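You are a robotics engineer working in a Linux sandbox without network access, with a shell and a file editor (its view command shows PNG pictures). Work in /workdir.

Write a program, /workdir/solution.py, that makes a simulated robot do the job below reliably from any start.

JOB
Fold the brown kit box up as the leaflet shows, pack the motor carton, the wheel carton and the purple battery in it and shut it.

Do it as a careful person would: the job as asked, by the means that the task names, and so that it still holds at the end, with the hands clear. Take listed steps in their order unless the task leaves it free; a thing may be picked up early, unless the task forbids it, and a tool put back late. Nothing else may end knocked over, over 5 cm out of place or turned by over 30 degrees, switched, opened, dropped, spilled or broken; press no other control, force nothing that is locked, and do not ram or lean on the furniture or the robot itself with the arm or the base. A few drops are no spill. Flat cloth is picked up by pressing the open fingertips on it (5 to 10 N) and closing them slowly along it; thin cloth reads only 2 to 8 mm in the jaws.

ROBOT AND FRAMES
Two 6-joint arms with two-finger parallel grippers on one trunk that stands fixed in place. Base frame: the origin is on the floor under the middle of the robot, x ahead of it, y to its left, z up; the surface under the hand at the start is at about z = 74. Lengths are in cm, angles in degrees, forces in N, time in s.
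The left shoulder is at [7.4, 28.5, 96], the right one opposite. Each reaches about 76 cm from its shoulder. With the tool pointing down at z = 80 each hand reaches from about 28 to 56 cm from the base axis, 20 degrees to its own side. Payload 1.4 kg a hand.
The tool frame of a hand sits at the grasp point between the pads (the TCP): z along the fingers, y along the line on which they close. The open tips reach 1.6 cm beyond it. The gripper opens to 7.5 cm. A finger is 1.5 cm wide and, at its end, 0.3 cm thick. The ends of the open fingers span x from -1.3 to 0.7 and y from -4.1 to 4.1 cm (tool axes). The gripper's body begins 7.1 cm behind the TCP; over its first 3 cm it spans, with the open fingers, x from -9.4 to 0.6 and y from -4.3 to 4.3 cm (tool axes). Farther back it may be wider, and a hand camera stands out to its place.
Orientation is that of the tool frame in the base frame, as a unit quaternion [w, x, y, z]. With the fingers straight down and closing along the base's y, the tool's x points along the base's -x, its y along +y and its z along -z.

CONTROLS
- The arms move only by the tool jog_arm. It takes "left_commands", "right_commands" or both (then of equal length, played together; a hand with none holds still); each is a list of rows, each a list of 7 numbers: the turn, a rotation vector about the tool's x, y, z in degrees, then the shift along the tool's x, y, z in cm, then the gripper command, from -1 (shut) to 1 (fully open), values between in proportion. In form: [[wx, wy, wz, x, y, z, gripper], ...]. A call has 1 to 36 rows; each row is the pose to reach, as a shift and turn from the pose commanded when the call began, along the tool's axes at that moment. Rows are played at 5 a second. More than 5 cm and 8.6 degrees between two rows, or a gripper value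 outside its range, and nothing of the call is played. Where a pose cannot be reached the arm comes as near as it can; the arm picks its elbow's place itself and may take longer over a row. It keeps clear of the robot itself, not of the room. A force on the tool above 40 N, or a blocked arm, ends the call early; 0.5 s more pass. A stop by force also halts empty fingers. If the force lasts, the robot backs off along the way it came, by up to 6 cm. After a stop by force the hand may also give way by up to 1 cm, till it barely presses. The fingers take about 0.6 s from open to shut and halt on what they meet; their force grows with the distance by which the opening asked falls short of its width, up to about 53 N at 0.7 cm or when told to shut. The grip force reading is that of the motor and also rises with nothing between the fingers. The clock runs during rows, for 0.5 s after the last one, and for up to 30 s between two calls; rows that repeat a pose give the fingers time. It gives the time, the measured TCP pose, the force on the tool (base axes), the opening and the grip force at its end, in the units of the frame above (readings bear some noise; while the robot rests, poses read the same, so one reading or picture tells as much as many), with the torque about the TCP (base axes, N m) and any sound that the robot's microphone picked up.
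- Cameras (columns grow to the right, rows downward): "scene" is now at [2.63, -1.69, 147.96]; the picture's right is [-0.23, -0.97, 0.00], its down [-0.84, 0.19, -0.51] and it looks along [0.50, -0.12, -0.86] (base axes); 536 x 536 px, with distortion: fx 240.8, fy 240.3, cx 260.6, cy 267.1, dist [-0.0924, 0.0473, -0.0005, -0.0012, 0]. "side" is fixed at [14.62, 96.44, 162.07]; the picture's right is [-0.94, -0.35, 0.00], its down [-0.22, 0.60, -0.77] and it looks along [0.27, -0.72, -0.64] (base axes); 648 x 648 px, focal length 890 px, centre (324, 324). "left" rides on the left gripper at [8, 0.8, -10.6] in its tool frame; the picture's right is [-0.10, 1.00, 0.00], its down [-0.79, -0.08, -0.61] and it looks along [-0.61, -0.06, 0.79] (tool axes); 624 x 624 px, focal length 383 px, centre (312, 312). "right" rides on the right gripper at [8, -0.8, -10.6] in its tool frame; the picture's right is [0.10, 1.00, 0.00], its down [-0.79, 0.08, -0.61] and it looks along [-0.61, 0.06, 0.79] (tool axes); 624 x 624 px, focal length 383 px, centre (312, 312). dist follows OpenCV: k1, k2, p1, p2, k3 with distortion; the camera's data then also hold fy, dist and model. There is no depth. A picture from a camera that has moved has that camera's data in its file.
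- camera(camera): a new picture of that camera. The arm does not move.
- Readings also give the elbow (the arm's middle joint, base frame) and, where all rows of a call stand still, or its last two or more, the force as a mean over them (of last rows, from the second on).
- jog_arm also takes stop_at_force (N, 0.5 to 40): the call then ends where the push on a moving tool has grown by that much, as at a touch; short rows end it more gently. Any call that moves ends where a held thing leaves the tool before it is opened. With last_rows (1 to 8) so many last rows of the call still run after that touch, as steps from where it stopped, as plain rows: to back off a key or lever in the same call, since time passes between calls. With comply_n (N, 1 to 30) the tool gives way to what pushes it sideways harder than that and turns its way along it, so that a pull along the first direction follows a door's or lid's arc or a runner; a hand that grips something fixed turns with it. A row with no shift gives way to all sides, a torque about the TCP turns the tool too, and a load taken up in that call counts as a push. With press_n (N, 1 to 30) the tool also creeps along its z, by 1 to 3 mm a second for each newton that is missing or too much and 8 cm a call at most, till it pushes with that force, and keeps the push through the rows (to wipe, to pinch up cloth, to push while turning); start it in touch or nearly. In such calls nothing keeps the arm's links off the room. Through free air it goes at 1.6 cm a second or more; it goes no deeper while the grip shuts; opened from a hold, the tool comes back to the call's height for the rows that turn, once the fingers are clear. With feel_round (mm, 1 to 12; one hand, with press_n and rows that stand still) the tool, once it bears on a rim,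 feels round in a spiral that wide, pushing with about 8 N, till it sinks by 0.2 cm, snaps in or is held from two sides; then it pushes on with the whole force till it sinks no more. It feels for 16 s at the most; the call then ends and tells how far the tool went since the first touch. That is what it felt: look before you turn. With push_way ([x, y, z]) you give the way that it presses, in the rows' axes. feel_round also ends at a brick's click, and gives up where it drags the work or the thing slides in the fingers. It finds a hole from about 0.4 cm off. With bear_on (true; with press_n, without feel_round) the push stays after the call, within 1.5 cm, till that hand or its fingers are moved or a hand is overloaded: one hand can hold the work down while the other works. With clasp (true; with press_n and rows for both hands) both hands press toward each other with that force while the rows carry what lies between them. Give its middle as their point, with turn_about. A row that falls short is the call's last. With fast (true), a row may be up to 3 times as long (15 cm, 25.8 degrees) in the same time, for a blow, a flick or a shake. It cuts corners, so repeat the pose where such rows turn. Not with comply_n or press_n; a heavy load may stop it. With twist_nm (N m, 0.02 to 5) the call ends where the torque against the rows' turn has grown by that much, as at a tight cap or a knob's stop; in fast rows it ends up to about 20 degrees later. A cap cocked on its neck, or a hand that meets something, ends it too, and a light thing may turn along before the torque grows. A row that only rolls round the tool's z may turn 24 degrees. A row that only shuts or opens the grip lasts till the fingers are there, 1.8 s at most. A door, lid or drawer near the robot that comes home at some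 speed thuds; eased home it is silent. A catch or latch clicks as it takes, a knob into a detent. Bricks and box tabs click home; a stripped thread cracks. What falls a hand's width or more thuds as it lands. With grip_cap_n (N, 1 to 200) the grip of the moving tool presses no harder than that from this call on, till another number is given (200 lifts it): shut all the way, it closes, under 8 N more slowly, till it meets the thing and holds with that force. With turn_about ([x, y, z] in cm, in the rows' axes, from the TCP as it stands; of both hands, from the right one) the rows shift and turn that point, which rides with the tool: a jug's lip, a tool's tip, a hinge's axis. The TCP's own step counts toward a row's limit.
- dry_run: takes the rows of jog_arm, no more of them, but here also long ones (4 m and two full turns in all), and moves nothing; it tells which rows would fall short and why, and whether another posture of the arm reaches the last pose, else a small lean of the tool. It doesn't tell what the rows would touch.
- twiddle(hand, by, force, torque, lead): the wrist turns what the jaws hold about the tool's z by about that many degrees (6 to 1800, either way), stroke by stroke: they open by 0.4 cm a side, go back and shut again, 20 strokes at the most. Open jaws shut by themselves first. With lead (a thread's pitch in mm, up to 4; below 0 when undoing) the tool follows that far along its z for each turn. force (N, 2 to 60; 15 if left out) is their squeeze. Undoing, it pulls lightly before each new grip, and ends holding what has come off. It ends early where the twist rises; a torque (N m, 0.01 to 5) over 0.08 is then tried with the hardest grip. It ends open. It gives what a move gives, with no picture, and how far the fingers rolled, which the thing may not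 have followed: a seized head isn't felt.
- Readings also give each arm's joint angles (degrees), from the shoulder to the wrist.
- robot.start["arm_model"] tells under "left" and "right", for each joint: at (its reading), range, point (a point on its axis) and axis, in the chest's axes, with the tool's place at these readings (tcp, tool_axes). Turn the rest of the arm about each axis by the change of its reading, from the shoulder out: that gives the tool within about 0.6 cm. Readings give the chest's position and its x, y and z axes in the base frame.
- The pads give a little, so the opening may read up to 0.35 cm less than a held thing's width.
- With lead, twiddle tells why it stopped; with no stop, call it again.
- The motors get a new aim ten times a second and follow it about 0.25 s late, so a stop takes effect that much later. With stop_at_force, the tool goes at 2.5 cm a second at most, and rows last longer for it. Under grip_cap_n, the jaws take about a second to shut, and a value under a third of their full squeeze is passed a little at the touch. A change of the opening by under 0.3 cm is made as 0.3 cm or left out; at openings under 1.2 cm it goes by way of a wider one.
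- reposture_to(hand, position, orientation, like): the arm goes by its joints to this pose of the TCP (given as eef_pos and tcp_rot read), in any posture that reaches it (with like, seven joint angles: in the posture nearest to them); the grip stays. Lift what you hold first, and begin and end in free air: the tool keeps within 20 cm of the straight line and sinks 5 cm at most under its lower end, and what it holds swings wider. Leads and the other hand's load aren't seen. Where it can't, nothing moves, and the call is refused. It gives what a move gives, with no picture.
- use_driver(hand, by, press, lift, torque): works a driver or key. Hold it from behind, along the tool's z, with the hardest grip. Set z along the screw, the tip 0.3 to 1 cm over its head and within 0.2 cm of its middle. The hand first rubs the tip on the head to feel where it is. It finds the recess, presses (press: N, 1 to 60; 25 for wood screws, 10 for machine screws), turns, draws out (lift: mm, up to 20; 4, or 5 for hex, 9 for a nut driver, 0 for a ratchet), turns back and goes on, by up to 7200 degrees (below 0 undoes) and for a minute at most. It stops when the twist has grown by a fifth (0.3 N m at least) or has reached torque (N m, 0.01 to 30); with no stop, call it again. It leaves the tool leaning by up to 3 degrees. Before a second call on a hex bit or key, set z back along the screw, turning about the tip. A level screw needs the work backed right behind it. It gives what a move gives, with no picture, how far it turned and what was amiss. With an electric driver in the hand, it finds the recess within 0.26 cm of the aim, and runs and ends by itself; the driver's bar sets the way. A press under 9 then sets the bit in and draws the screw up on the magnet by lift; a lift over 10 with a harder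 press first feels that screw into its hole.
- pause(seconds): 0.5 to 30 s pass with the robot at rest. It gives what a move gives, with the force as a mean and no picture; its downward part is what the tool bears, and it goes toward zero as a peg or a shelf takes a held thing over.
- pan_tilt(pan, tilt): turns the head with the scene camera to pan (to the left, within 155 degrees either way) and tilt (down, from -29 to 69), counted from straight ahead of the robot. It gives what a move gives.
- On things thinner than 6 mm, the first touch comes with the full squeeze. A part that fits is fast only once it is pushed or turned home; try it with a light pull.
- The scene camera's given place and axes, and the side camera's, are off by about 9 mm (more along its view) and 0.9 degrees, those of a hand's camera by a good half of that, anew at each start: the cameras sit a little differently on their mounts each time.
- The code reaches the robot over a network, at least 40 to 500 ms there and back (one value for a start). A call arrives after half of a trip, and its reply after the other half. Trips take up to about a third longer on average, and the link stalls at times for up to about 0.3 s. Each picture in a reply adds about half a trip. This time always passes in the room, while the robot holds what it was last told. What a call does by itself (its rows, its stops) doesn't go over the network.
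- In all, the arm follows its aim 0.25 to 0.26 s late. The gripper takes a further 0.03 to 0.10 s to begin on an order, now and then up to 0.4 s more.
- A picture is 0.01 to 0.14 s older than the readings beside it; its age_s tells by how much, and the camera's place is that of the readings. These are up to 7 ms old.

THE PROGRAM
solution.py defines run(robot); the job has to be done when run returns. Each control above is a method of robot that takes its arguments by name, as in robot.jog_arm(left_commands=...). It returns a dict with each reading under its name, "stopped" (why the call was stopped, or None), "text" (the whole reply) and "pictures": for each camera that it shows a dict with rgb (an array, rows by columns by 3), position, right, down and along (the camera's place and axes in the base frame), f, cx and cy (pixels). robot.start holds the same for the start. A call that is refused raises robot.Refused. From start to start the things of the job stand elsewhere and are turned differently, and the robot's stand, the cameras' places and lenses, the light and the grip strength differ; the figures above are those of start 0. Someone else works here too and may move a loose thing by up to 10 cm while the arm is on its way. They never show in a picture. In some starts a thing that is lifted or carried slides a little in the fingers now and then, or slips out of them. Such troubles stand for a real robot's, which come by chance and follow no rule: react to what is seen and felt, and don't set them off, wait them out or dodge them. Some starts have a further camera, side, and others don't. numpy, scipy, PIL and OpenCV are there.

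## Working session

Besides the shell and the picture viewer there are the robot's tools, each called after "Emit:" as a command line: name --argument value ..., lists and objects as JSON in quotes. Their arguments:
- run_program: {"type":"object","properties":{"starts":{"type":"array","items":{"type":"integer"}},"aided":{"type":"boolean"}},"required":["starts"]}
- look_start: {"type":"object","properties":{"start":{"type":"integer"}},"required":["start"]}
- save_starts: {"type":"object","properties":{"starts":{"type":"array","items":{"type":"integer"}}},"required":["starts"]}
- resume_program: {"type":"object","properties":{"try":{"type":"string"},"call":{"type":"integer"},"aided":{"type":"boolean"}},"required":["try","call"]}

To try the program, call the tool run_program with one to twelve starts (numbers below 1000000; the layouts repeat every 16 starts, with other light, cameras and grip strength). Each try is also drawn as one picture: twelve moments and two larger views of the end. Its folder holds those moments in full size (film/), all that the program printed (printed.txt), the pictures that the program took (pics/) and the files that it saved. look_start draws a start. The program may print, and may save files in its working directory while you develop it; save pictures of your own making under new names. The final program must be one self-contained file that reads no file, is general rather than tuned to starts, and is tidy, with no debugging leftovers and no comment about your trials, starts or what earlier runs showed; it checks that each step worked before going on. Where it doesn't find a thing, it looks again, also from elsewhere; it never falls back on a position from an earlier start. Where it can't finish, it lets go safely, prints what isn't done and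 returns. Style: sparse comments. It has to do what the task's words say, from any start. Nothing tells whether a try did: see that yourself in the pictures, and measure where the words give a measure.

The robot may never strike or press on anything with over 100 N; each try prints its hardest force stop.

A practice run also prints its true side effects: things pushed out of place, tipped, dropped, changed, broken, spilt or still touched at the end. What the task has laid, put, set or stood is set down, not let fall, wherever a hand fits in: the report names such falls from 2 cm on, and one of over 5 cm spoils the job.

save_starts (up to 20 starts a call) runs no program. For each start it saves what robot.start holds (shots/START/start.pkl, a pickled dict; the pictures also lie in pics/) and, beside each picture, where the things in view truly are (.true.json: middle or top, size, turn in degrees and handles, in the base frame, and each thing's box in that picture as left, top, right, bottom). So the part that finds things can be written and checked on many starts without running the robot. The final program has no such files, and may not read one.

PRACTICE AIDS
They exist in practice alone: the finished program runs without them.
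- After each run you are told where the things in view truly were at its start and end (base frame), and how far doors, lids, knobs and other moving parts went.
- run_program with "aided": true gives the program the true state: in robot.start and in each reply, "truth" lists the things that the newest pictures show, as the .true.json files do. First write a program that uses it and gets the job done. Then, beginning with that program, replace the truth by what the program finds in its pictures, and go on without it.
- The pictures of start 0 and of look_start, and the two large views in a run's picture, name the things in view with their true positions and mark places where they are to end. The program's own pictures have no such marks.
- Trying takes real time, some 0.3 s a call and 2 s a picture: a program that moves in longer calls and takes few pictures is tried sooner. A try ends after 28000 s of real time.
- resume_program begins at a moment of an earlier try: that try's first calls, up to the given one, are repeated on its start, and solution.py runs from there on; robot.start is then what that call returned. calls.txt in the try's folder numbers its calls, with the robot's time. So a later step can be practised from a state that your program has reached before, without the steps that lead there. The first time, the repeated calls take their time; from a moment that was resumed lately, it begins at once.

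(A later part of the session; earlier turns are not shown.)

```bash
cd /workdir; sed -n 375,613p dev/job.py; cat dev/look.py
```

```text
    grip = box_grip(box)
    body.swing(right=grip.eased(7 * Z).but(gap=4))
    body.go(right=grip.eased().but(gap=4), step=1.2)
    body.go(right=grip, hold=4, grip_cap_n=200)
    state(body, box, 'taken', 'right')  #DEV
    if not 0.55 < body.arm['right'].gap < 1.35 or np.linalg.norm(body.arm['right'].place() - grip.p) > 2.5:
        raise Trouble('the front wall was missed')
    try:
        if goal is not None:
            slide(body, box, *goal)
        yield
    except Trouble:
        body.recover(['left'])
        body.arm['right'].aim = body.arm['right'].aim.but(gap=0)
        raise
    finally:
        if box.tilt:
            slide(body, box, *box.place)
        let_go(body, 'right', 4)


def move_box(body, box, goal):
    with holding(body, box, goal):
        pass


def lid_place(body, box):
    return body.table.spot(box, 39, 10, 13.5, (-12, -14), (14, 34))


def fold_back_ears(body, box):
    with holding(body, box, lid_place(body, box)):
        flatten(body, box, 'back wall')
        for side in HANDS:
            if box.angles[side + ' back ear'] < 84:
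                swing_ear(body, box, side + ' back ear')


def flap_grip(box, angles, slant=38):
    """The left hand shut on the lid's flap, from its free edge."""
    box = box.folded(angles)
    c = Crease(box, 'lid flap', 0, 3.95)
    way = c.way(box.angles['lid flap'])
    return box.aim(c.o + 1.3 * way, tool(X * sin(slant) - way * cos(slant), -X), 0, (0, 0, 0), V(-0.2, 0, 1.6))


def slope(box):
    return box.angles['back wall'] + box.angles['lid']


def take_flap(body, box):
    """Tips the box forward as far as it takes to get the lid off the table, and shuts the left hand on the flap."""
    if slope(box) + box.angles['lid flap'] < 28:
        slide(body, box, *box.place, 33 - slope(box) - box.angles['lid flap'])
    first = flap_grip(box, {'back wall': box.angles['back wall'] - box.tilt / 12})
    body.swing(left=first.shifted(-5 * first.R[:, 2] + 6 * Z).but(gap=OPEN))
    body.go(left=[first.shifted(-5 * first.R[:, 2]).but(gap=OPEN), first.but(gap=OPEN)], step=1.2)
    body.go(left=first, rows=5, hold=3)
    state(body, box, 'pinched', *HANDS)  #DEV
    if not pinching(body, 'left'):
        raise Trouble('the flap was missed')


def lead_flap(body, box, path, **options):
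    """Both hands go through rows of tilt, back wall, lid and flap angles and a pull."""
    boxes = [box.moved(*box.place, row[0]) for row in path]
    pulls = [flap_grip(b, dict(zip(('back wall', 'lid', 'lid flap'), row[1:4]))).but(F=b.R @ V(0, -1, 3) * row[4]) for b, row in zip(boxes, path)]
    body.go(left=pulls, right=[box_grip(b) for b in boxes], **options)
    box.move(*box.place, path[-1][0])


def raise_back(body, box):
    with holding(body, box, lid_place(body, box)):
        take_flap(body, box)
        rows = (0.6, 16, 9, 0, 0), (0.25, 30, 18, 0, 0), (0, 42, 26, 0, 0), (0, 58, 30, -5, 0.5), (0, 78, 34, -14, 1)
        lead_flap(body, box, [(box.tilt * share, *row) for share, *row in rows], hold=2)
        state(body, box, 'up', *HANDS)  #DEV
        lead_flap(body, box, [(0, 56, 28, 0, 0), (0, 38, 10, 0, 0)])
        let_go(body, 'left', 5)
    box.angles.update({'back wall': 36, 'lid': 4, 'lid flap': 0})


def fold_flap(body, box, top=124):
    with holding(body, box, lid_place(body, box)):
        take_flap(body, box)
        lead_flap(body, box, [(0, 33, 5, a, 0) for a in np.linspace(box.angles['lid flap'], top, 11)], hold=2)
        set_crease(body, 15)
        state(body, box, 'flap', *HANDS)  #DEV
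        lead_flap(body, box, [(0, 33, 5, a, 0) for a in np.linspace(top, 76, 4)])
        let_go(body, 'left', 4)
    box.angles.update({'back wall': 35, 'lid': 4, 'lid flap': 73})


def wing_grip(box, side, angle, slant, least=0, gap=0.0, clear=0.0):
    """The left hand's outer pad on a wing of the lid, from the wing's upper end. The jaws are rolled by the least angle or more."""
    c, up = Crease(box, side + ' lid wing', 26, 3.95), frames(box.angles)['lid'][0] @ Y
    way = c.way(max(angle, least))
    R = tool(-up * cos(slant) - way * sin(slant), -way)
    pad = V(0.6, -np.sign(R[:, 1] @ c.way(angle + 90)) * gap / 2, 1.6)
    return box.aim(c.o + 2.2 * c.way(angle) - clear * c.way(angle + 90), R, gap, (0, 0, 0), pad)


def wing_roll(arm, box, side, top=112):
    """The merit of the best roll of a wing that is in reach, the way of the open jaws to it, and the grips along the roll."""
    now, best, room = box.angles[side + ' lid wing'], (0, [], []), 3 + 3 * box.tries[f'fold wing {side}']
    for skip, slant in itertools.product((0, 15, 30, 45), (14, 4, 28, 40, -6)):
        first = now + skip
        around = wing_grip(box, side, now, slant, first, 6, 3 * cos(skip))
        approach = [around.shifted(-4.5 * around.R[:, 2]), around]
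        if top - skip / 4 > best[0] + 2 and all(arm.free(aim, room) for aim in approach):
            angles = np.linspace(first, top, 10)
            grips = list(itertools.takewhile(lambda grip: arm.free(grip, 5), (wing_grip(box, side, a, slant) for a in angles)))
            if grips and angles[len(grips) - 1] - skip / 4 > best[0]:
                approach += [wing_grip(box, side, a, slant, first, 3) for a in np.linspace(now, first, 3)]
                best = angles[len(grips) - 1] - skip / 4, approach, grips
    return best


def wing_place(body, box, side):
    """The place and tilt of the box at which the left wrist can roll that wing; None if it stands about as well."""
    table = body.table
    merit = lambda b: wing_roll(body.arm['left'], b, side)[0] - abs(b.place - box.place) @ (0.5, 0.2, 0.25) - b.tilt / 4
    places = [box.moved(*p, max(steep - slope(box), 0)) for *p, steep in itertools.product((*range(35, 44, 3), box.place[0]), (6, 10), (0, 9, 18), (38, 50))]
    places = [b for b in places if table.gap(b.place, (-10, -10), (10, 10)) > 0 and b.place[0] > table.edge + 9 and b.outline()[:, 0].min() > STAND[0] + 1.5]
    if not places:
        raise Trouble('there is no room to turn the box')
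    best = max(places, key=merit)
    print('wing place', side, V(*best.place, best.tilt, merit(best), merit(box)).round())  #DEV
    return V(*best.place, best.tilt) if merit(best) > merit(box) + 3 else None


def fold_wing(body, box, side):
    """Shuts the left hand on a wing and rolls the wrist."""
    with holding(body, box, wing_place(body, box, side)):
        _, approach, grips = wing_roll(body.arm['left'], box, side)
        if not grips:
            raise Trouble(f'the {side} wing is out of reach')
        body.swing(left=approach[0])
        body.go(left=approach[1:], step=1.2)
        body.go(left=grips[0], hold=3, grip_cap_n=50)
        body.go(left=grips[0], grip_cap_n=200)
        state(body, box, f'pinched {len(grips)}', 'left')  #DEV
        if not pinching(body, 'left'):
            raise Trouble(f'the {side} wing was missed')
        body.go(left=grips, right=box_grip(box).but(F=-10 * Z), hold=2)
        set_crease(body, 10)
        state(body, box, 'wing', *HANDS)  #DEV
        body.go(left=grips[::-1][:6])
        let_go(body, 'left', 4)
    box.angles[side + ' lid wing'] = 56


def press_wing(body, box, side):
    """One fingertip pins the lid to the table, and the shutting jaws draw the other over the wing and press it flat."""
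    inward = X * SIDE[side]

    def aim(gap, down=0.0, share=0.0, pin=3.6):
        lean = np.interp(gap, (1.8, 3.0, 5, OPEN), (14, 28, 29, 11))
        R = tool(-inward * sin(lean) - Z * cos(lean), Y)
        lid, place = frames({n: box.angles[n] * share for n in ('back wall', 'lid')})['lid']
        force = down * (np.interp(gap, (2, 3.5, 5, 6.5), (0, 0.15, 0.15, 0)) * inward - Z)
        return box.aim(lid @ (V(0, 22.5, CARD) - pin * inward) + place, R, gap, force, V(0, np.sign(R[:, 1] @ inward) * gap / 2, 1.6))
    wide = max(2.9 + 3.95 * cos(box.angles[side + ' lid wing']), 3.6)
    with holding(body, box, lid_place(body, box)):
        body.swing(left=aim(OPEN, 0, 1, wide).shifted(8 * Z))
        hover = [aim(OPEN, 0, share, pin).shifted(0.7 * Z) for share, pin in ((1, wide), (0.5, wide), (0, wide), (0, 3.3))]
        body.go(left=hover, step=1.2, hold=2)
        body.go(left=[aim(OPEN), aim(OPEN, 14)], hold=1)
        state(body, box, 'pinned', 'left')  #DEV
        over = [aim(gap, 22) for gap in np.arange(7, 1.7, -0.4)]
        body.go(left=over + over[-1:] * 5 + [aim(1.8, 12)])
        state(body, box, 'pressed', 'left')  #DEV
        body.go(left=[aim(gap, 10) for gap in (3, 4, 5, 6, OPEN)] + [aim(OPEN), aim(OPEN).shifted(9 * Z)])
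    box.angles.update({side + ' lid wing': 96, 'back wall': 1, 'lid': 1})


def on_lid(box, back, lid, radius, force=0.0, ahead=0.0):
    """The left hand's shut fingertips on the outside of the lid."""
    c = Crease(box.folded({'back wall': back}), 'lid', 0, radius)
    lean = np.interp(box.tilt + back + lid, (50, 70, 100, 180), (58, 61, 50, 25)) + box.tilt
    R = rot(X, -lean) @ tool(V(0.5, 0, -1), -X)
    return box.aim(c.at(lid) - 0.3 * c.way(lid + 90), R, 0, force * c.way(lid + 90) - ahead * Y, V(-0.2, 0, 1.6))


def round_lid(box, aim):
    """The left hand drawn back from the lid, and from there raised upright above it."""
    back = aim.eased(rot(Z, box.place[2]) @ V(0, 7, 2))
    return back, back.shifted(10 * Z).but(R=tool(V(0.2, -0.4, -1), -X))


def shoehorn(box, lean):
    """The right hand astride the front wall: the outer finger is a stop for the box, the back of the inner one leads the flap in."""
    R, gap = rot(X, lean) @ tool(V(0.3, 0, -1), -X), 1.22 + lean / 40
    return box.aim((1, -8.9, 4.2), R, gap, Y, V(-0.2, -np.sign(R[1, 1]) * gap / 2, 1.6))


def shut_lid(body, box):
    """Pushes the lid over from behind, by short moves so as to notice a jam. The shoehorn is steepened once the flap has met it."""
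    back, lid = box.angles['back wall'], box.angles['lid']
    height = lambda: box.local(body.arm['left'].place())[2]
    horn = shoehorn(box, 35)
    body.swing(right=horn.eased(box.R @ V(0, -3, 6)))
    body.go(right=[horn.eased(box.R @ V(0, -1, 0.5)), horn.eased()], step=1)
    behind = on_lid(box, back - 10, lid, 14)
    body.swing(left=round_lid(box, behind)[1])
    body.go(left=[round_lid(box, behind)[0], behind])
    if lid < 11 and box.tries['shut lid'] < 2:
        up = (back + 8, lid + 6, 13.5, 1), (62, 24, 12, 1.5), (78, 26, 9, 2.5), (90, 28, 6.5, 3.5)
    else:
        # A soft crease would fold first and set the wings on the ears, so the back wall is pushed up at its top.
        up = (back + 6, lid + 6, 13.5, 1), (50, 18, 12, 1), (55, 14, 6, 2), (60, 10, 1.5, 3.5), (74, 10, 0.8, 4), (90, 10, 0.8, 5.5), (90, 20, 3.5, 3), (90, 28, 7, 2.5)
    body.go(left=[on_lid(box, *row) for row in up], right=horn, step=1.2, hold=2)
    state(body, box, 'up', *HANDS)  #DEV
    body.go(left=[on_lid(box, 90, angle, 6.5, 4, 1.5) for angle in (35, 44, 52, 58)], step=0.7, hold=2)
    state(body, box, 'down', *HANDS)  #DEV
    clear = bool(height() < 10.1)
    for lean, angle, force, ahead in ((35, 65, 4, 1.5), (27, 72, 7, 1.5), (19, 77, 10, 1.5), (19, 78, 11, -2), (16, 79, 13, -4.5)) * clear:
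        horn = shoehorn(box, lean)
        body.go(left=on_lid(box, 90, angle, 6.5, force, ahead), right=horn, rows=3, hold=2)
        state(body, box, f'lean {lean} {force}', *HANDS)  #DEV
        if height() < 6.5:
            return press_lid(body, box, horn)
    body.go(left=[on_lid(box, *row) for row in ((90, 60, 6.5), (90, 28, 6.5), (70, 20, 9), (45, 10, 13))])
    body.go(left=list(round_lid(box, body.arm['left'].aim)), right=horn.eased(-8 * horn.R[:, 2]))
    box.angles.update({'back wall': 50, 'lid': 38} if clear else {'back wall': 29, 'lid': 16})
    raise Trouble('the lid jammed')


def press_lid(body, box, horn):
    """Draws the shoehorn out from under the lightly held lid, and only then presses the lid home."""
    for angle, force, pull in (80, 6, 3.5), (78, 3, 6), (74, 2, 9):
        body.go(left=on_lid(box, 90, angle, 6.5, force), right=horn.eased(-pull * horn.R[:, 2]), rows=6, hold=2)
        state(body, box, 'drawn', *HANDS)  #DEV
        if box.local(body.arm['right'].place())[2] > 6:
            break
    body.go(left=on_lid(box, 90, 90, 6.5, 12), hold=3)
    state(body, box, 'pressed', *HANDS)  #DEV
    leave(body, 10)
    box.angles.update({'back wall': 88, 'lid': 93, 'lid flap': 86})


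WAYS = 12


def line_maps(view):
    """Per direction, the log odds that an edge of the model belongs at each pixel: a tolerant map and a sharp one."""
    stroke, tolerances = (2.9, (6, 3)) if view.arm else (1.8, (2, 1))
    g = cv2.GaussianBlur(view.grey, (0, 0), 0.9)
    gx, gy, xx, xy, yy = (cv2.Sobel(g, -1, *d, ksize=3) for d in ((1, 0), (0, 1), (2, 0), (1, 1), (0, 2)))
    free, maps = view.free.astype(np.float32), np.zeros((2, WAYS, *g.shape), np.float16)
    blur = lambda a, sigma: cv2.blur(cv2.blur(a, (int(1.2 * sigma) * 2 + 1,) * 2), (int(1.2 * sigma) * 2 + 1,) * 2)
    cover = {sigma: blur(free, sigma) + 1e-3 for sigma in (16, *tolerances)}
    mean = lambda a, sigma: blur(a * free, sigma) / cover[sigma]
    u, v = np.mgrid[-5:6, -5:6][::-1]
    for k, way in enumerate(np.arange(WAYS) * np.pi / WAYS):
        c, s = math.cos(way), math.sin(way)
        kernel = np.exp(-0.5 * ((u * c + v * s) / stroke) ** 2 - 0.5 * ((v * c - u * s) / 0.4) ** 2).astype(np.float32)
        kernel *= kernel > 0.1
        along = lambda a: cv2.filter2D(cv2.filter2D(a, -1, kernel), -1, kernel) / kernel.sum() ** 2
        strength = cv2.magnitude(along(c * gy - s * gx) / 2, np.maximum(along(s * s * xx - 2 * s * c * xy + c * c * yy), 0) * 1.5)
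        strength = np.maximum(strength - 0.35 * abs(along(c * gx + s * gy)), 0) / 0.05
        odds = 1 - 1 / (1 + strength * strength * strength)
        usual = mean(odds, 16) + 0.08
        maps[:, k] = [np.log(0.45 + mean(odds, t) / usual) * free for t in tolerances]
    return maps


def lookup(view, maps, ends):
    """What the maps give for pieces of edge, from their two ends in the camera's frame."""
    a, b = (q[..., :2] / np.maximum(q[..., 2:], 1) * view.K.diagonal()[:2].astype(q.dtype) for q in ends)
    d, at = b - a, ((a + b) / 2 + view.K[:2, 2] + 0.5).astype(int)
    way = np.round(np.arctan2(d[..., 1], d[..., 0]) * (WAYS / np.pi)).astype(int) % WAYS
    within = ((at >= 0) & (at < maps.shape[:0:-1])).all(-1)
    at *= within[..., None]
    return maps[way, at[..., 1], at[..., 0]].astype(np.float32) * within * np.minimum(np.hypot(d[..., 0], d[..., 1]) / 11, 1)


def pieces(angles):
    """The panels' frames, and the middle and half length of each piece of edge."""
    F, middles, halves = frames(angles), [], []
    shape = np.broadcast_shapes(*map(np.shape, angles.values()))
    for k, (R, t) in enumerate(F.values()):
        R = np.broadcast_to(R, shape + (3, 3)).swapaxes(-1, -2)
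        middles.append(SITE_AT[SITE_PANEL == k] @ R + t[..., None, :])
        halves.append(SITE_HALF[SITE_PANEL == k] @ R)
    return F, np.concatenate(middles, -2), np.concatenate(halves, -2)


def rate(views, poses, angles, level):
    """How well the views show the box with these angles, which may be arrays of guesses."""
    F, P, half = pieces(angles)
    fit = sum((lookup(v, v.maps[level], [(P + s * half - p) @ R for s in (-1, 1)]) * ~hidden(F, p, P)).sum(-1) for v, (p, R) in zip(views, poses))
    return fit + 20 * np.minimum(P[..., 2].min(-1) + 0.5, 0)


def sweep(views, box, reach, step, turns, level, count=1):
    """The likeliest places of the box around its present one."""
    F, P, half = pieces(box.angles)
    axis = np.arange(-reach, reach + 0.01, step)
    shifts = np.array(list(itertools.product(axis, axis, [0])))
    fits = np.zeros((len(turns), len(shifts)))
    for view in views:
        shown = np.flatnonzero(~hidden(F, box.local(view.p), P))[::1 + (len(shifts) > 200)]
        for fit, turn in zip(fits, turns):
            b = box.moved(*(box.place + (0, 0, turn)), box.tilt)
            ends = [((P[shown] + s * half[shown]) @ b.R.T + b.o - view.p) @ view.R for s in (-1, 1)]
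            fit += lookup(view, view.maps[level], [q.astype(np.float32) + (shifts @ view.R).astype(np.float32)[:, None] for q in ends]).sum(1)
    places = (box.place + shifts + np.reshape(turns, (-1, 1, 1)) * Z).reshape(-1, 3)
    fits, best = fits.ravel(), []
    for _ in range(count):
        best.append(places[fits.argmax()])
        fits[(abs(places - best[-1]) < (2.5, 2.5, 7)).all(1)] = -np.inf
    return best


RANGES = {'side': (0, 126), 'ear': (-56, 126), 'front wall': (0, 91), 'wall top': (0, 91), 'inner wall': (0, 101),
          'back wall': (-8, 91), 'lid': (-20, 97), 'flap': (-56, 121), 'wing': (-8, 121)}
RANGES = {n: next(r for k, r in RANGES.items() if n.endswith(k)) for n in NAMES[1:]}


def seen_from(views, box):
    return [(box.local(v.p), box.R.T @ v.R) for v in views]


def surprise(expected, angles):
    """The cost of angles that lie far from all that are expected."""
    values, weight = expected
    return weight * np.log1p((np.abs(np.subtract.outer(angles, values)).min(-1) / 7) ** 2)


def bend(views, box, expected, level):
    """Tries each crease over its whole range, and chained ones in pairs; an angle that is not expected has to show clearly."""
    poses = seen_from(views, box)
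    pairs = [p for p in (('back wall', 'lid'), ('front wall', 'wall top'), ('wall top', 'inner wall')) if set(p) <= set(expected) and not level]
    for names in pairs + [(n,) for n in expected]:
        axes = [np.arange(*RANGES[n], 6 if len(names) == 2 else 4 - level) for n in names]
        if len(names) == 2:
            axes = [a[surprise(expected[n], a) < 5.6] for a, n in zip(axes, names)]
        guesses = dict(zip(names, (g.ravel() for g in np.meshgrid(*(np.r_[a, box.angles[n]] for a, n in zip(axes, names))))))
        fit = rate(views, poses, {**box.angles, **guesses}, level) - sum(surprise(expected[n], a) for n, a in guesses.items())
        box.angles.update({n: a[fit.argmax()] for n, a in guesses.items()})


def polish(views, box, loose, sigmas):
    """Fits place and angles to the edges, allowing for small errors in the cameras' poses. Returns the edges' scores."""
    n = 3 + len(loose)

    def state(x):
        b = box.moved(*x[:3], box.tilt)
        return ([(p + d[:3], R @ turned(d[3:])) for (p, R), d in zip(seen_from(views, b), x[n:].reshape(-1, 6))],
                {**box.angles, **dict(zip(loose, x[3:]))})
    x = np.r_[box.place, [box.angles[k] for k in loose], np.zeros(6 * len(views))]
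    spread = np.concatenate([(1, 1, 3), [3] * len(loose), *[np.repeat((0.15 if v.arm else 0.3, 0.3), 3) for v in views]])
    x, info, _, scores = refine(views, state, x, spread, sigmas)
    box.move(*x[:3], box.tilt)
    box.angles.update(zip(loose, x[3:]))
    return scores


def perceive(views, box, expected, reach=12, turn=15):
    """The state of the box that fits the views best, searched for around the given one, and how well its edges show."""
    for v in views:
        v.maps = line_maps(v)
    found = []
    for place in sweep(views, box, reach, 1.0, np.arange(-turn, turn + 1, 3), 0, 2):
        b = box.moved(*place)
        b.move(*sweep(views, b, 1.5, 0.5, np.arange(-3, 3.1, 1.5), 0)[0])
        bend(views, b, expected, 0)
        b.move(*sweep(views, b, 0.75, 0.25, np.arange(-2, 2.1, 1), 1)[0])
        found.append((rate(views, seen_from(views, b), b.angles, 1) - sum(surprise(e, b.angles[n]) for n, e in expected.items()), len(found), b))
    b = max(found)[2]
    bend(views, b, expected, 1)
    for v in views:
        del v.maps
    return b, np.concatenate(polish(views, b, list(expected), (4, 3, 2, 1.5, 1))).mean()


def expectations(box, before, trouble):
    """For each crease that can move: its angles before and after the step, and how much it takes to believe another."""
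    loose = [n for n in box.angles if ('lid' not in n if before['inner wall'] < 85 else n not in LOCKED)]
    return {n: ((before[n], box.angles[n]), 1.5 if before[n] != box.angles[n] else 2.5 if trouble else 4.5) for n in loose}


def overlook(box, hand, x=-7):
    """A place above the box from which the hand's camera looks along it."""
    height = max(TABLE + 20, box.outline()[:, 2].max() + 7) if hand == 'left' else TABLE + 20
    y = box.place[1] + 17 * SIDE[hand] + 2 + 10 * (hand == 'left' and x > 0 and box.angles['inner wall'] > 85)
    return Aim((min(box.place[0] + x, 47 + 2 * SIDE[hand]), y, height), tool(V(0.1, 0, -1), V(x / 50, SIDE[hand], 0)), OPEN)


def take_views(body, box, stations):
    low = {h: arm.aim.eased() for h, arm in body.arm.items() if arm.aim.p[2] < TABLE + 9}
    if low:
        body.go(**{h: aim.shifted(0, 3 * SIDE[h], TABLE + 10 - aim.p[2]) for h, aim in low.items()})
    views = []
    for x in stations:
        body.swing(**{h: overlook(box, h, x) for h in HANDS})
        views += [body.view(camera) for camera in HANDS + ('scene',) * (not views)]
    return views


def look(body, box, before, trouble):
    """Brings the belief about the box up to date. Where it fits poorly or stands far off, the hands look again from elsewhere."""
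    expected = expectations(box, before, trouble)
    for stations, reach, turn in ((5, -7), 12, 15), ((3, -4), 14, 36), ((7, -9), 24, 72):
        try:
            views = take_views(body, box, stations)
        except Trouble as why:
            print(f'look: {why}')
            body.recover()
            continue
        found, quality = perceive(views, box, expected, reach, turn)
        note_look(body, box, found, quality, views)  #DEV
        near = not off(found, box.place, 5, 12)
        if quality > 0.7:
            box.move(*found.place)
            box.angles = found.angles
        if quality > (0.95 if reach < 13 else 0.7) and (near or reach > 20):
            return views
        expected = {n: ((*values, box.angles[n]), min(weight, 1.5)) for n, (values, weight) in expected.items()}
    raise Trouble('the box could not be made out')
```

```bash
cd /workdir; cat dev/debug.py | sed -n 1,179p; cat o.sh s.sh; ls runs | tail -20
```

```text
import builtins, pickle, time, base64, zlib, traceback
np.set_printoptions(suppress=True, linewidth=220, precision=2)
_out = open('out.txt', 'w')
def print(*a):
    builtins.print(*a, file=_out, flush=True)

class D:
    T, fresh, log, pics, calls, clock, last, cps = {}, [], [], [], 0, 0.0, None, {}

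def _back():
    t = D.T['brown kit box']
    q = (V(*D.T['lid']['centre']) - t['centre']) @ rot(Z, t['yaw']) @ rot(X, t['tilt'])
    def miss(b):
        R, o = frames({'back wall': b, 'lid': D.T['lid']['now']})['lid']
        return np.linalg.norm((R @ V(0, 21.625, 0.15) + o - (0, 0, 0.15) - q)[1:])
    D.T['back wall'] = dict(D.T.get('back wall', {}), now=float(min(np.arange(-45, 100, 0.5), key=miss)))

def _note(r):
    for t in r.get('truth') or []:
        D.T[t['name'].replace('brown kit box ', '')] = t
    D.fresh = [t['name'].replace('brown kit box ', '') for t in r.get('truth') or []]
    if 'brown kit box' in D.fresh:
        _sides()
        if 'lid' in D.fresh and 'back wall' not in D.fresh: _back(); D.fresh.append('back wall')
    if 'clock' in r: D.clock = r['clock']
    if 'left_eef_pos' in r: D.last = r

_call = Body.call
def _logged(s, control, **kw):
    r = _call(s, control, **kw)
    D.calls += 1
    _note(r)
    D.log.append((D.calls, control, {k: v for k, v in r.items() if k not in ('pictures', 'truth', 'text')}))
    if control == 'camera' and D.mock: D.pics.append({})
    elif control == 'camera':
        pic = dict(r['pictures'][kw['camera']]); pic['rgb'] = cv2.imencode('.png', pic['rgb'], [cv2.IMWRITE_PNG_COMPRESSION, 1])[1]
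        with open('pics.pkl', 'ab') as f:
            D.pics.append(dict(call=D.calls, cam=kw['camera'], at=f.tell())); pickle.dump((pic, np.packbits(getattr(s.arm.get(kw['camera']), 'blind', False))), f)
    else:
        for line in r['text'].split('\n'):
            k = line.split(':')[0]
            if not (k.startswith(('left_', 'right_', 'chest', 'head', 'clock')) or 'joints allow' in k or 'so far' in k):
                print('   !!', D.calls, line)
    return r
Body.call = _logged

def _sides():
    t = D.T['brown kit box']; R = rot(Z, t['yaw']) @ rot(X, t['tilt'] * (t['tilt'] > 1.5))
    for side, sg in (('left', -1), ('right', 1)):
        for e in (' front ear', ' back ear'):
            if side + ' side' not in D.fresh and side + e in D.fresh:
                q, a = (V(*D.T[side + e]['pivot']) - t['centre']) @ R, V(*D.T[side + e]['axis']) @ R
                a = a * np.sign(a[0] * (q[0] - sg * 9.15) + a[2] * q[2])
                D.T[side + ' side'] = dict(now=math.degrees(math.atan2(a[2], sg * a[0]))); D.fresh.append(side + ' side')

def true_box(box):
    t = D.T['brown kit box']
    tilt = t['tilt'] if t['tilt'] > 1.5 else 0
    box.move(*(V(*t['centre']) + rot(Z, t['yaw']) @ V(0, 8.8 * (1 - cos(tilt)) + 0.15 * sin(tilt), 0))[:2], t['yaw'], tilt)
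    for n in NAMES[1:]:
        if n in D.fresh and 'now' in D.T[n]: box.angles[n] = D.T[n]['now']

SHORT = {n: ''.join(w[0] for w in n.split()).upper() for n in NAMES}
SHORT.update({'lid': 'LID', 'lid flap': 'FLAP'})
def state(body, box, tag='', *hands):
    t = D.T.get('brown kit box')
    msg = f"[{D.calls} {D.clock:.0f}s] {tag}:"
    if t:
        d = box.local(V(*t['centre']) + (*D.gauge[:2], 0))
        msg += f" box {d[0]:.1f} {d[1]:.1f} {d[2]:.1f} y{(t['yaw'] + D.gauge[2] - box.place[2] + 180) % 360 - 180:.0f} t{t['tilt']:.0f} | " + ' '.join(f"{SHORT[n]} {D.T[n]['now']:.0f}" for n in NAMES if n in D.fresh and not (box.angles['inner wall'] > 85 and n in LOCKED and abs(D.T[n]['now'] - LOCKED[n]) < 4) and 'now' in D.T[n] and abs(D.T[n]['now']) > 2.5)
    f = lambda v: ','.join(f'{x:.1f}' for x in v)
    for h in hands:
        a = body.arm[h]
        msg += f" | {h[0]} {f(box.local(a.place()))} e {f((a.place() - a.aim.p) @ box.R)} F {','.join(f'{x:.0f}' for x in a.force() @ box.R)} g {a.gap:.1f}/{D.last[h + '_gripper_force']:.0f}"
    print(msg)
    D.cps[D.calls] = snapshot(body, box)

def snapshot(body, box):
    arms = {h: dict(vars(a), aim=dict(vars(a.aim)), table=None, blind=np.packbits(a.blind)) for h, a in body.arm.items()}
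    return zlib.compress(pickle.dumps(dict(arms=arms, box=vars(box), calls=D.calls, T=D.T, gauge=D.gauge, clicks=body.clicks, head=body.head, gains=body.gains, table=D.table and vars(D.table), items=[vars(i) for i in D.items])), 1)

def restore(robot):
    S = pickle.loads(zlib.decompress(base64.b64decode(SAVED)))
    body = Body.__new__(Body); body.robot = robot; body.arm = {}; body.head = S.get('head'); body.clicks = S.get('clicks', 0); body.gains = S.get('gains', {c: np.ones(3) for c in ('left', 'right', 'scene')})
    for h, d in S['arms'].items():
        a = body.arm[h] = Arm.__new__(Arm); a.unsure = True; a.blind = False; a.table = None; a.lens = V(7.96, 0.78 * SIDE[h], -10.67); vars(a).update(d); a.aim = Aim(**d['aim'])
        if getattr(a.blind, 'dtype', 0) == np.uint8: a.blind = np.unpackbits(a.blind).reshape(624, 624) > 0 if len(a.blind) > 1 else False
    box = Box(0, 0, 0); vars(box).update(S['box']); box.tries = collections.Counter(box.tries)
    D.calls, D.T, D.gauge = S['calls'], S['T'], S.get('gauge', np.zeros(3))
    D.table = Table.__new__(Table); vars(D.table).update(S.get('table') or dict(edge=23, things=np.zeros((0, 2))))
    if not hasattr(D.table, 'foot'): D.table.foot = np.full(len(Table.ys), D.table.things[D.table.things[:, 1] > 0, 0].min(initial=61))
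    if len(D.table.foot) < len(Table.ys): D.table.foot = np.r_[D.table.foot, np.full(len(Table.ys) - len(D.table.foot), 200)]
    body.use(D.table)
    D.items = [Item(n) for n in ITEMS]
    for i, d in zip(D.items, S.get('items', ())): vars(i).update(d)
    if 'lid' in D.T: _back()
    if type(robot).__name__ == 'Mock': robot.resume(body, D.T)
    return body, box

def begin(robot):
    body = Body(robot)
    if MOCK(body): body.gains = {c: np.ones(3) for c in ('left', 'right', 'scene')}
    D.items = [Item(n) for n in ITEMS]
    if MOCK(body):
        for h in HANDS: body.settle(h, PARKED[h])
        box = Box(0, 0, 0); true_box(box); D.table = Table.__new__(Table); vars(D.table).update(robot.table)
        body.use(D.table)
    else:
        box = survey(body); D.table = body.table
        print('edge', D.table.edge, 'end', D.table.end, 'foot', D.table.foot[60::20], [a.offset.round(1) for a in body.arm.values()])
    if D.T: t = D.T['brown kit box']; D.gauge = box.place - (*t['centre'][:2], t['yaw']); print('gauge', D.gauge)
    return body, box

def run(robot):
    _note(robot.start); D.mock = type(robot).__name__ == 'Mock'
    D.side = 'side' in robot.start.get('pictures', {}) or globals().get('HAS_SIDE')
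    body = None
    try:
        body, box = restore(robot) if 'SAVED' in globals() else begin(robot)
        if type(robot).__name__ == 'Mock': robot.body, robot.box = body, box
        D.box = box
        exp(body, box)
    except Trouble as e:
        print('FAILED', e, [f'{f.name}:{f.lineno}' for f in traceback.extract_tb(e.__traceback__)][1:4])
        if body: state(body, box, 'at failure', *HANDS)
    finally:
        dump(); import resource; print('peak MB', resource.getrusage(0).ru_maxrss // 1024, 'cpu', round(time.process_time()))

def dump():
    pickle.dump((D.log, D.pics, D.looks), open('log.pkl', 'wb'))
    pickle.dump(D.cps, open('cps.pkl', 'wb'))

MOCK = lambda body: type(body.robot).__name__ == 'Mock'
D.table, D.items, D.looks, D.step, D.gauge = None, [], [], '', np.zeros(3)

def begin_step(body, box, name, arguments, items):
    D.step = name
    box.tries[name] -= 1; D.cps[D.calls] = snapshot(body, box); box.tries[name] += 1
    print(f'## {D.calls} {name}', *[np.round(a, 1) for a in arguments if isinstance(a, (float, int, np.ndarray))])
    if not D.mock: dump()
    return any(name.startswith(k) for k in P.get('stop', ()))

_view = Body.view
def _viewed(s, camera):
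    v = _view(s, camera); v.seen = list(D.fresh); v.index = len(D.pics) - 1; D.pics[-1]['pose'] = v.p, v.R; D.pics[-1]['gains'] = s.gains[camera]
    return v
Body.view = _viewed

def keep(box, kind, views):
    D.fresh = list({n for v in views for n in v.seen})
    D.looks.append(dict(kind=kind, step=D.step, call=D.calls, pics=[v.index for v in views], box=pickle.loads(pickle.dumps(vars(box))), items=[dict(vars(i)) for i in D.items],
                        truth={n: D.T[n] for n in D.fresh}, gauge=D.gauge))

def note_look(body, box, found, quality, views):
    keep(box, 'box', views); D.box = box
    t = found.moved(*found.place)
    if D.T: true_box(t); t.move(*(t.place + D.gauge))
    locked = found.angles['inner wall'] > 85 and t.angles['inner wall'] > 85
    show = lambda n, a, b: f"{SHORT[n]} {a:.0f}" + (f"(TRUE {b:.0f})" if abs(a - b) > 5.5 else '')
    print(f"[{D.calls} {D.clock:.0f}s] look q {quality:.2f} at {found.place.round(1)} moved {(found.place - box.place).round(1)}" + (f" ERR {(found.place - t.place).round(1)}" if off(found, t.place, 1.5, 2) else ''),
          ' '.join(show(n, a, t.angles[n]) for n, a in found.angles.items() if max(abs(a), abs(t.angles[n])) > 5.5 and not (locked and n in LOCKED)))

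def note_item(item, fill, x, size, views):
    if len(views) < 3: keep(D.box, item.name, views)
    t = D.T.get(item.name)
    if len(views) > 2 and not item.laid and (not fill or tuple(size) == ITEMS[item.name]): return
    print(f'     sight {item.name} {fill:.2f}', *([x[:2].round(1), round(20 * x[2]), size if tuple(size) != ITEMS[item.name] else ''] if fill else []), *(['err', (x[:2] - t['centre'][:2] - D.gauge[:2]).round(1), round((20 * x[2] - t['yaw'] - D.gauge[2] + 45) % 90 - 45), 'z', t['foot_top_z'], 't', t['tilt']] if t and fill else []))

_look, _sight = look, Item.sight
def look(body, box, before, trouble):
    if not MOCK(body): return _look(body, box, before, trouble)
    take_views(body, box, (5, -7))
def _sighted(s, views, table):
    if not D.mock: return _sight(s, views, table)
    if s.foot is None and views: t = D.T[s.name]; s.foot, s.yaw = V(*t['centre'][:2], 74.3), t['yaw']
    return 1 if s.foot is not None else 0
Item.sight = _sighted
#!/bin/bash
# o.sh run [from-call] [to-call]: compact log
for d in runs/$1; do echo "=== $d"; grep -v '^left [0-9]\|^right [0-9]\|^scene' $d/out.txt | awk -v a=${2:-0} -v b=${3:-99999} '/^## /{n=$2} n>=a&&n<=b||/^FAILED/' | sed 's/ 0\.[12] y/ y/; s/ t0 |/ |/; s/: box/:/; s/-0\.0 /0 /g; s/\b0\.0\b/0/g; s/, approached as far as the arm can//; s/; the commanded pose.*//' | cut -c1-${W:-190} | head -${N:-70}; done
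#!/usr/bin/env python3
# s.sh RUNPREFIX…: one line per run with the steps, then the unusual lines
import sys,glob,re
for pre in sys.argv[1:]:
  for d in sorted(glob.glob(f'/workdir/runs/{pre}*'),key=lambda d:(d.split('_')[0],int(d.split('start')[1]))):
    try: L=open(d+'/out.txt').read().split('\n')
    except: continue
    steps=[];odd=[]
    for l in L:
        if l.startswith('## '):
            w=l.split('[')[0].split(); steps.append((''.join(x[0] for x in w[2:]) if len(w)>3 else w[2],w[1]))
        elif '!!' in l:
            if 'left the tool' not in l and 'click' not in l: odd.append(l.strip()[:150])
        elif l.startswith('FAILED') or re.match(r'[a-z ]+: ',l): odd.append(f'({steps[-1][1] if steps else 0}) '+l[:150])
        elif 'ERR' in l: odd.append(l[:110])
    seen=set(); out=[]
    for n,c in steps:
        out.append(n+('@'+c if n in seen or n=='sl' or n=='rf' else '')); seen.add(n)
    print(d.split('/')[-1],' '.join(out))
    for o in odd: print('     ',o)
138_start42
138_start45
138_start46
138_start47
139_start45
142_start45
143_start45
144_start45
145_start42
145_start48
145_start51
145_start53
145_start57
145_start61
145_start62
145_start63
145_start68
145_start70
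145_start71
145_start82
```

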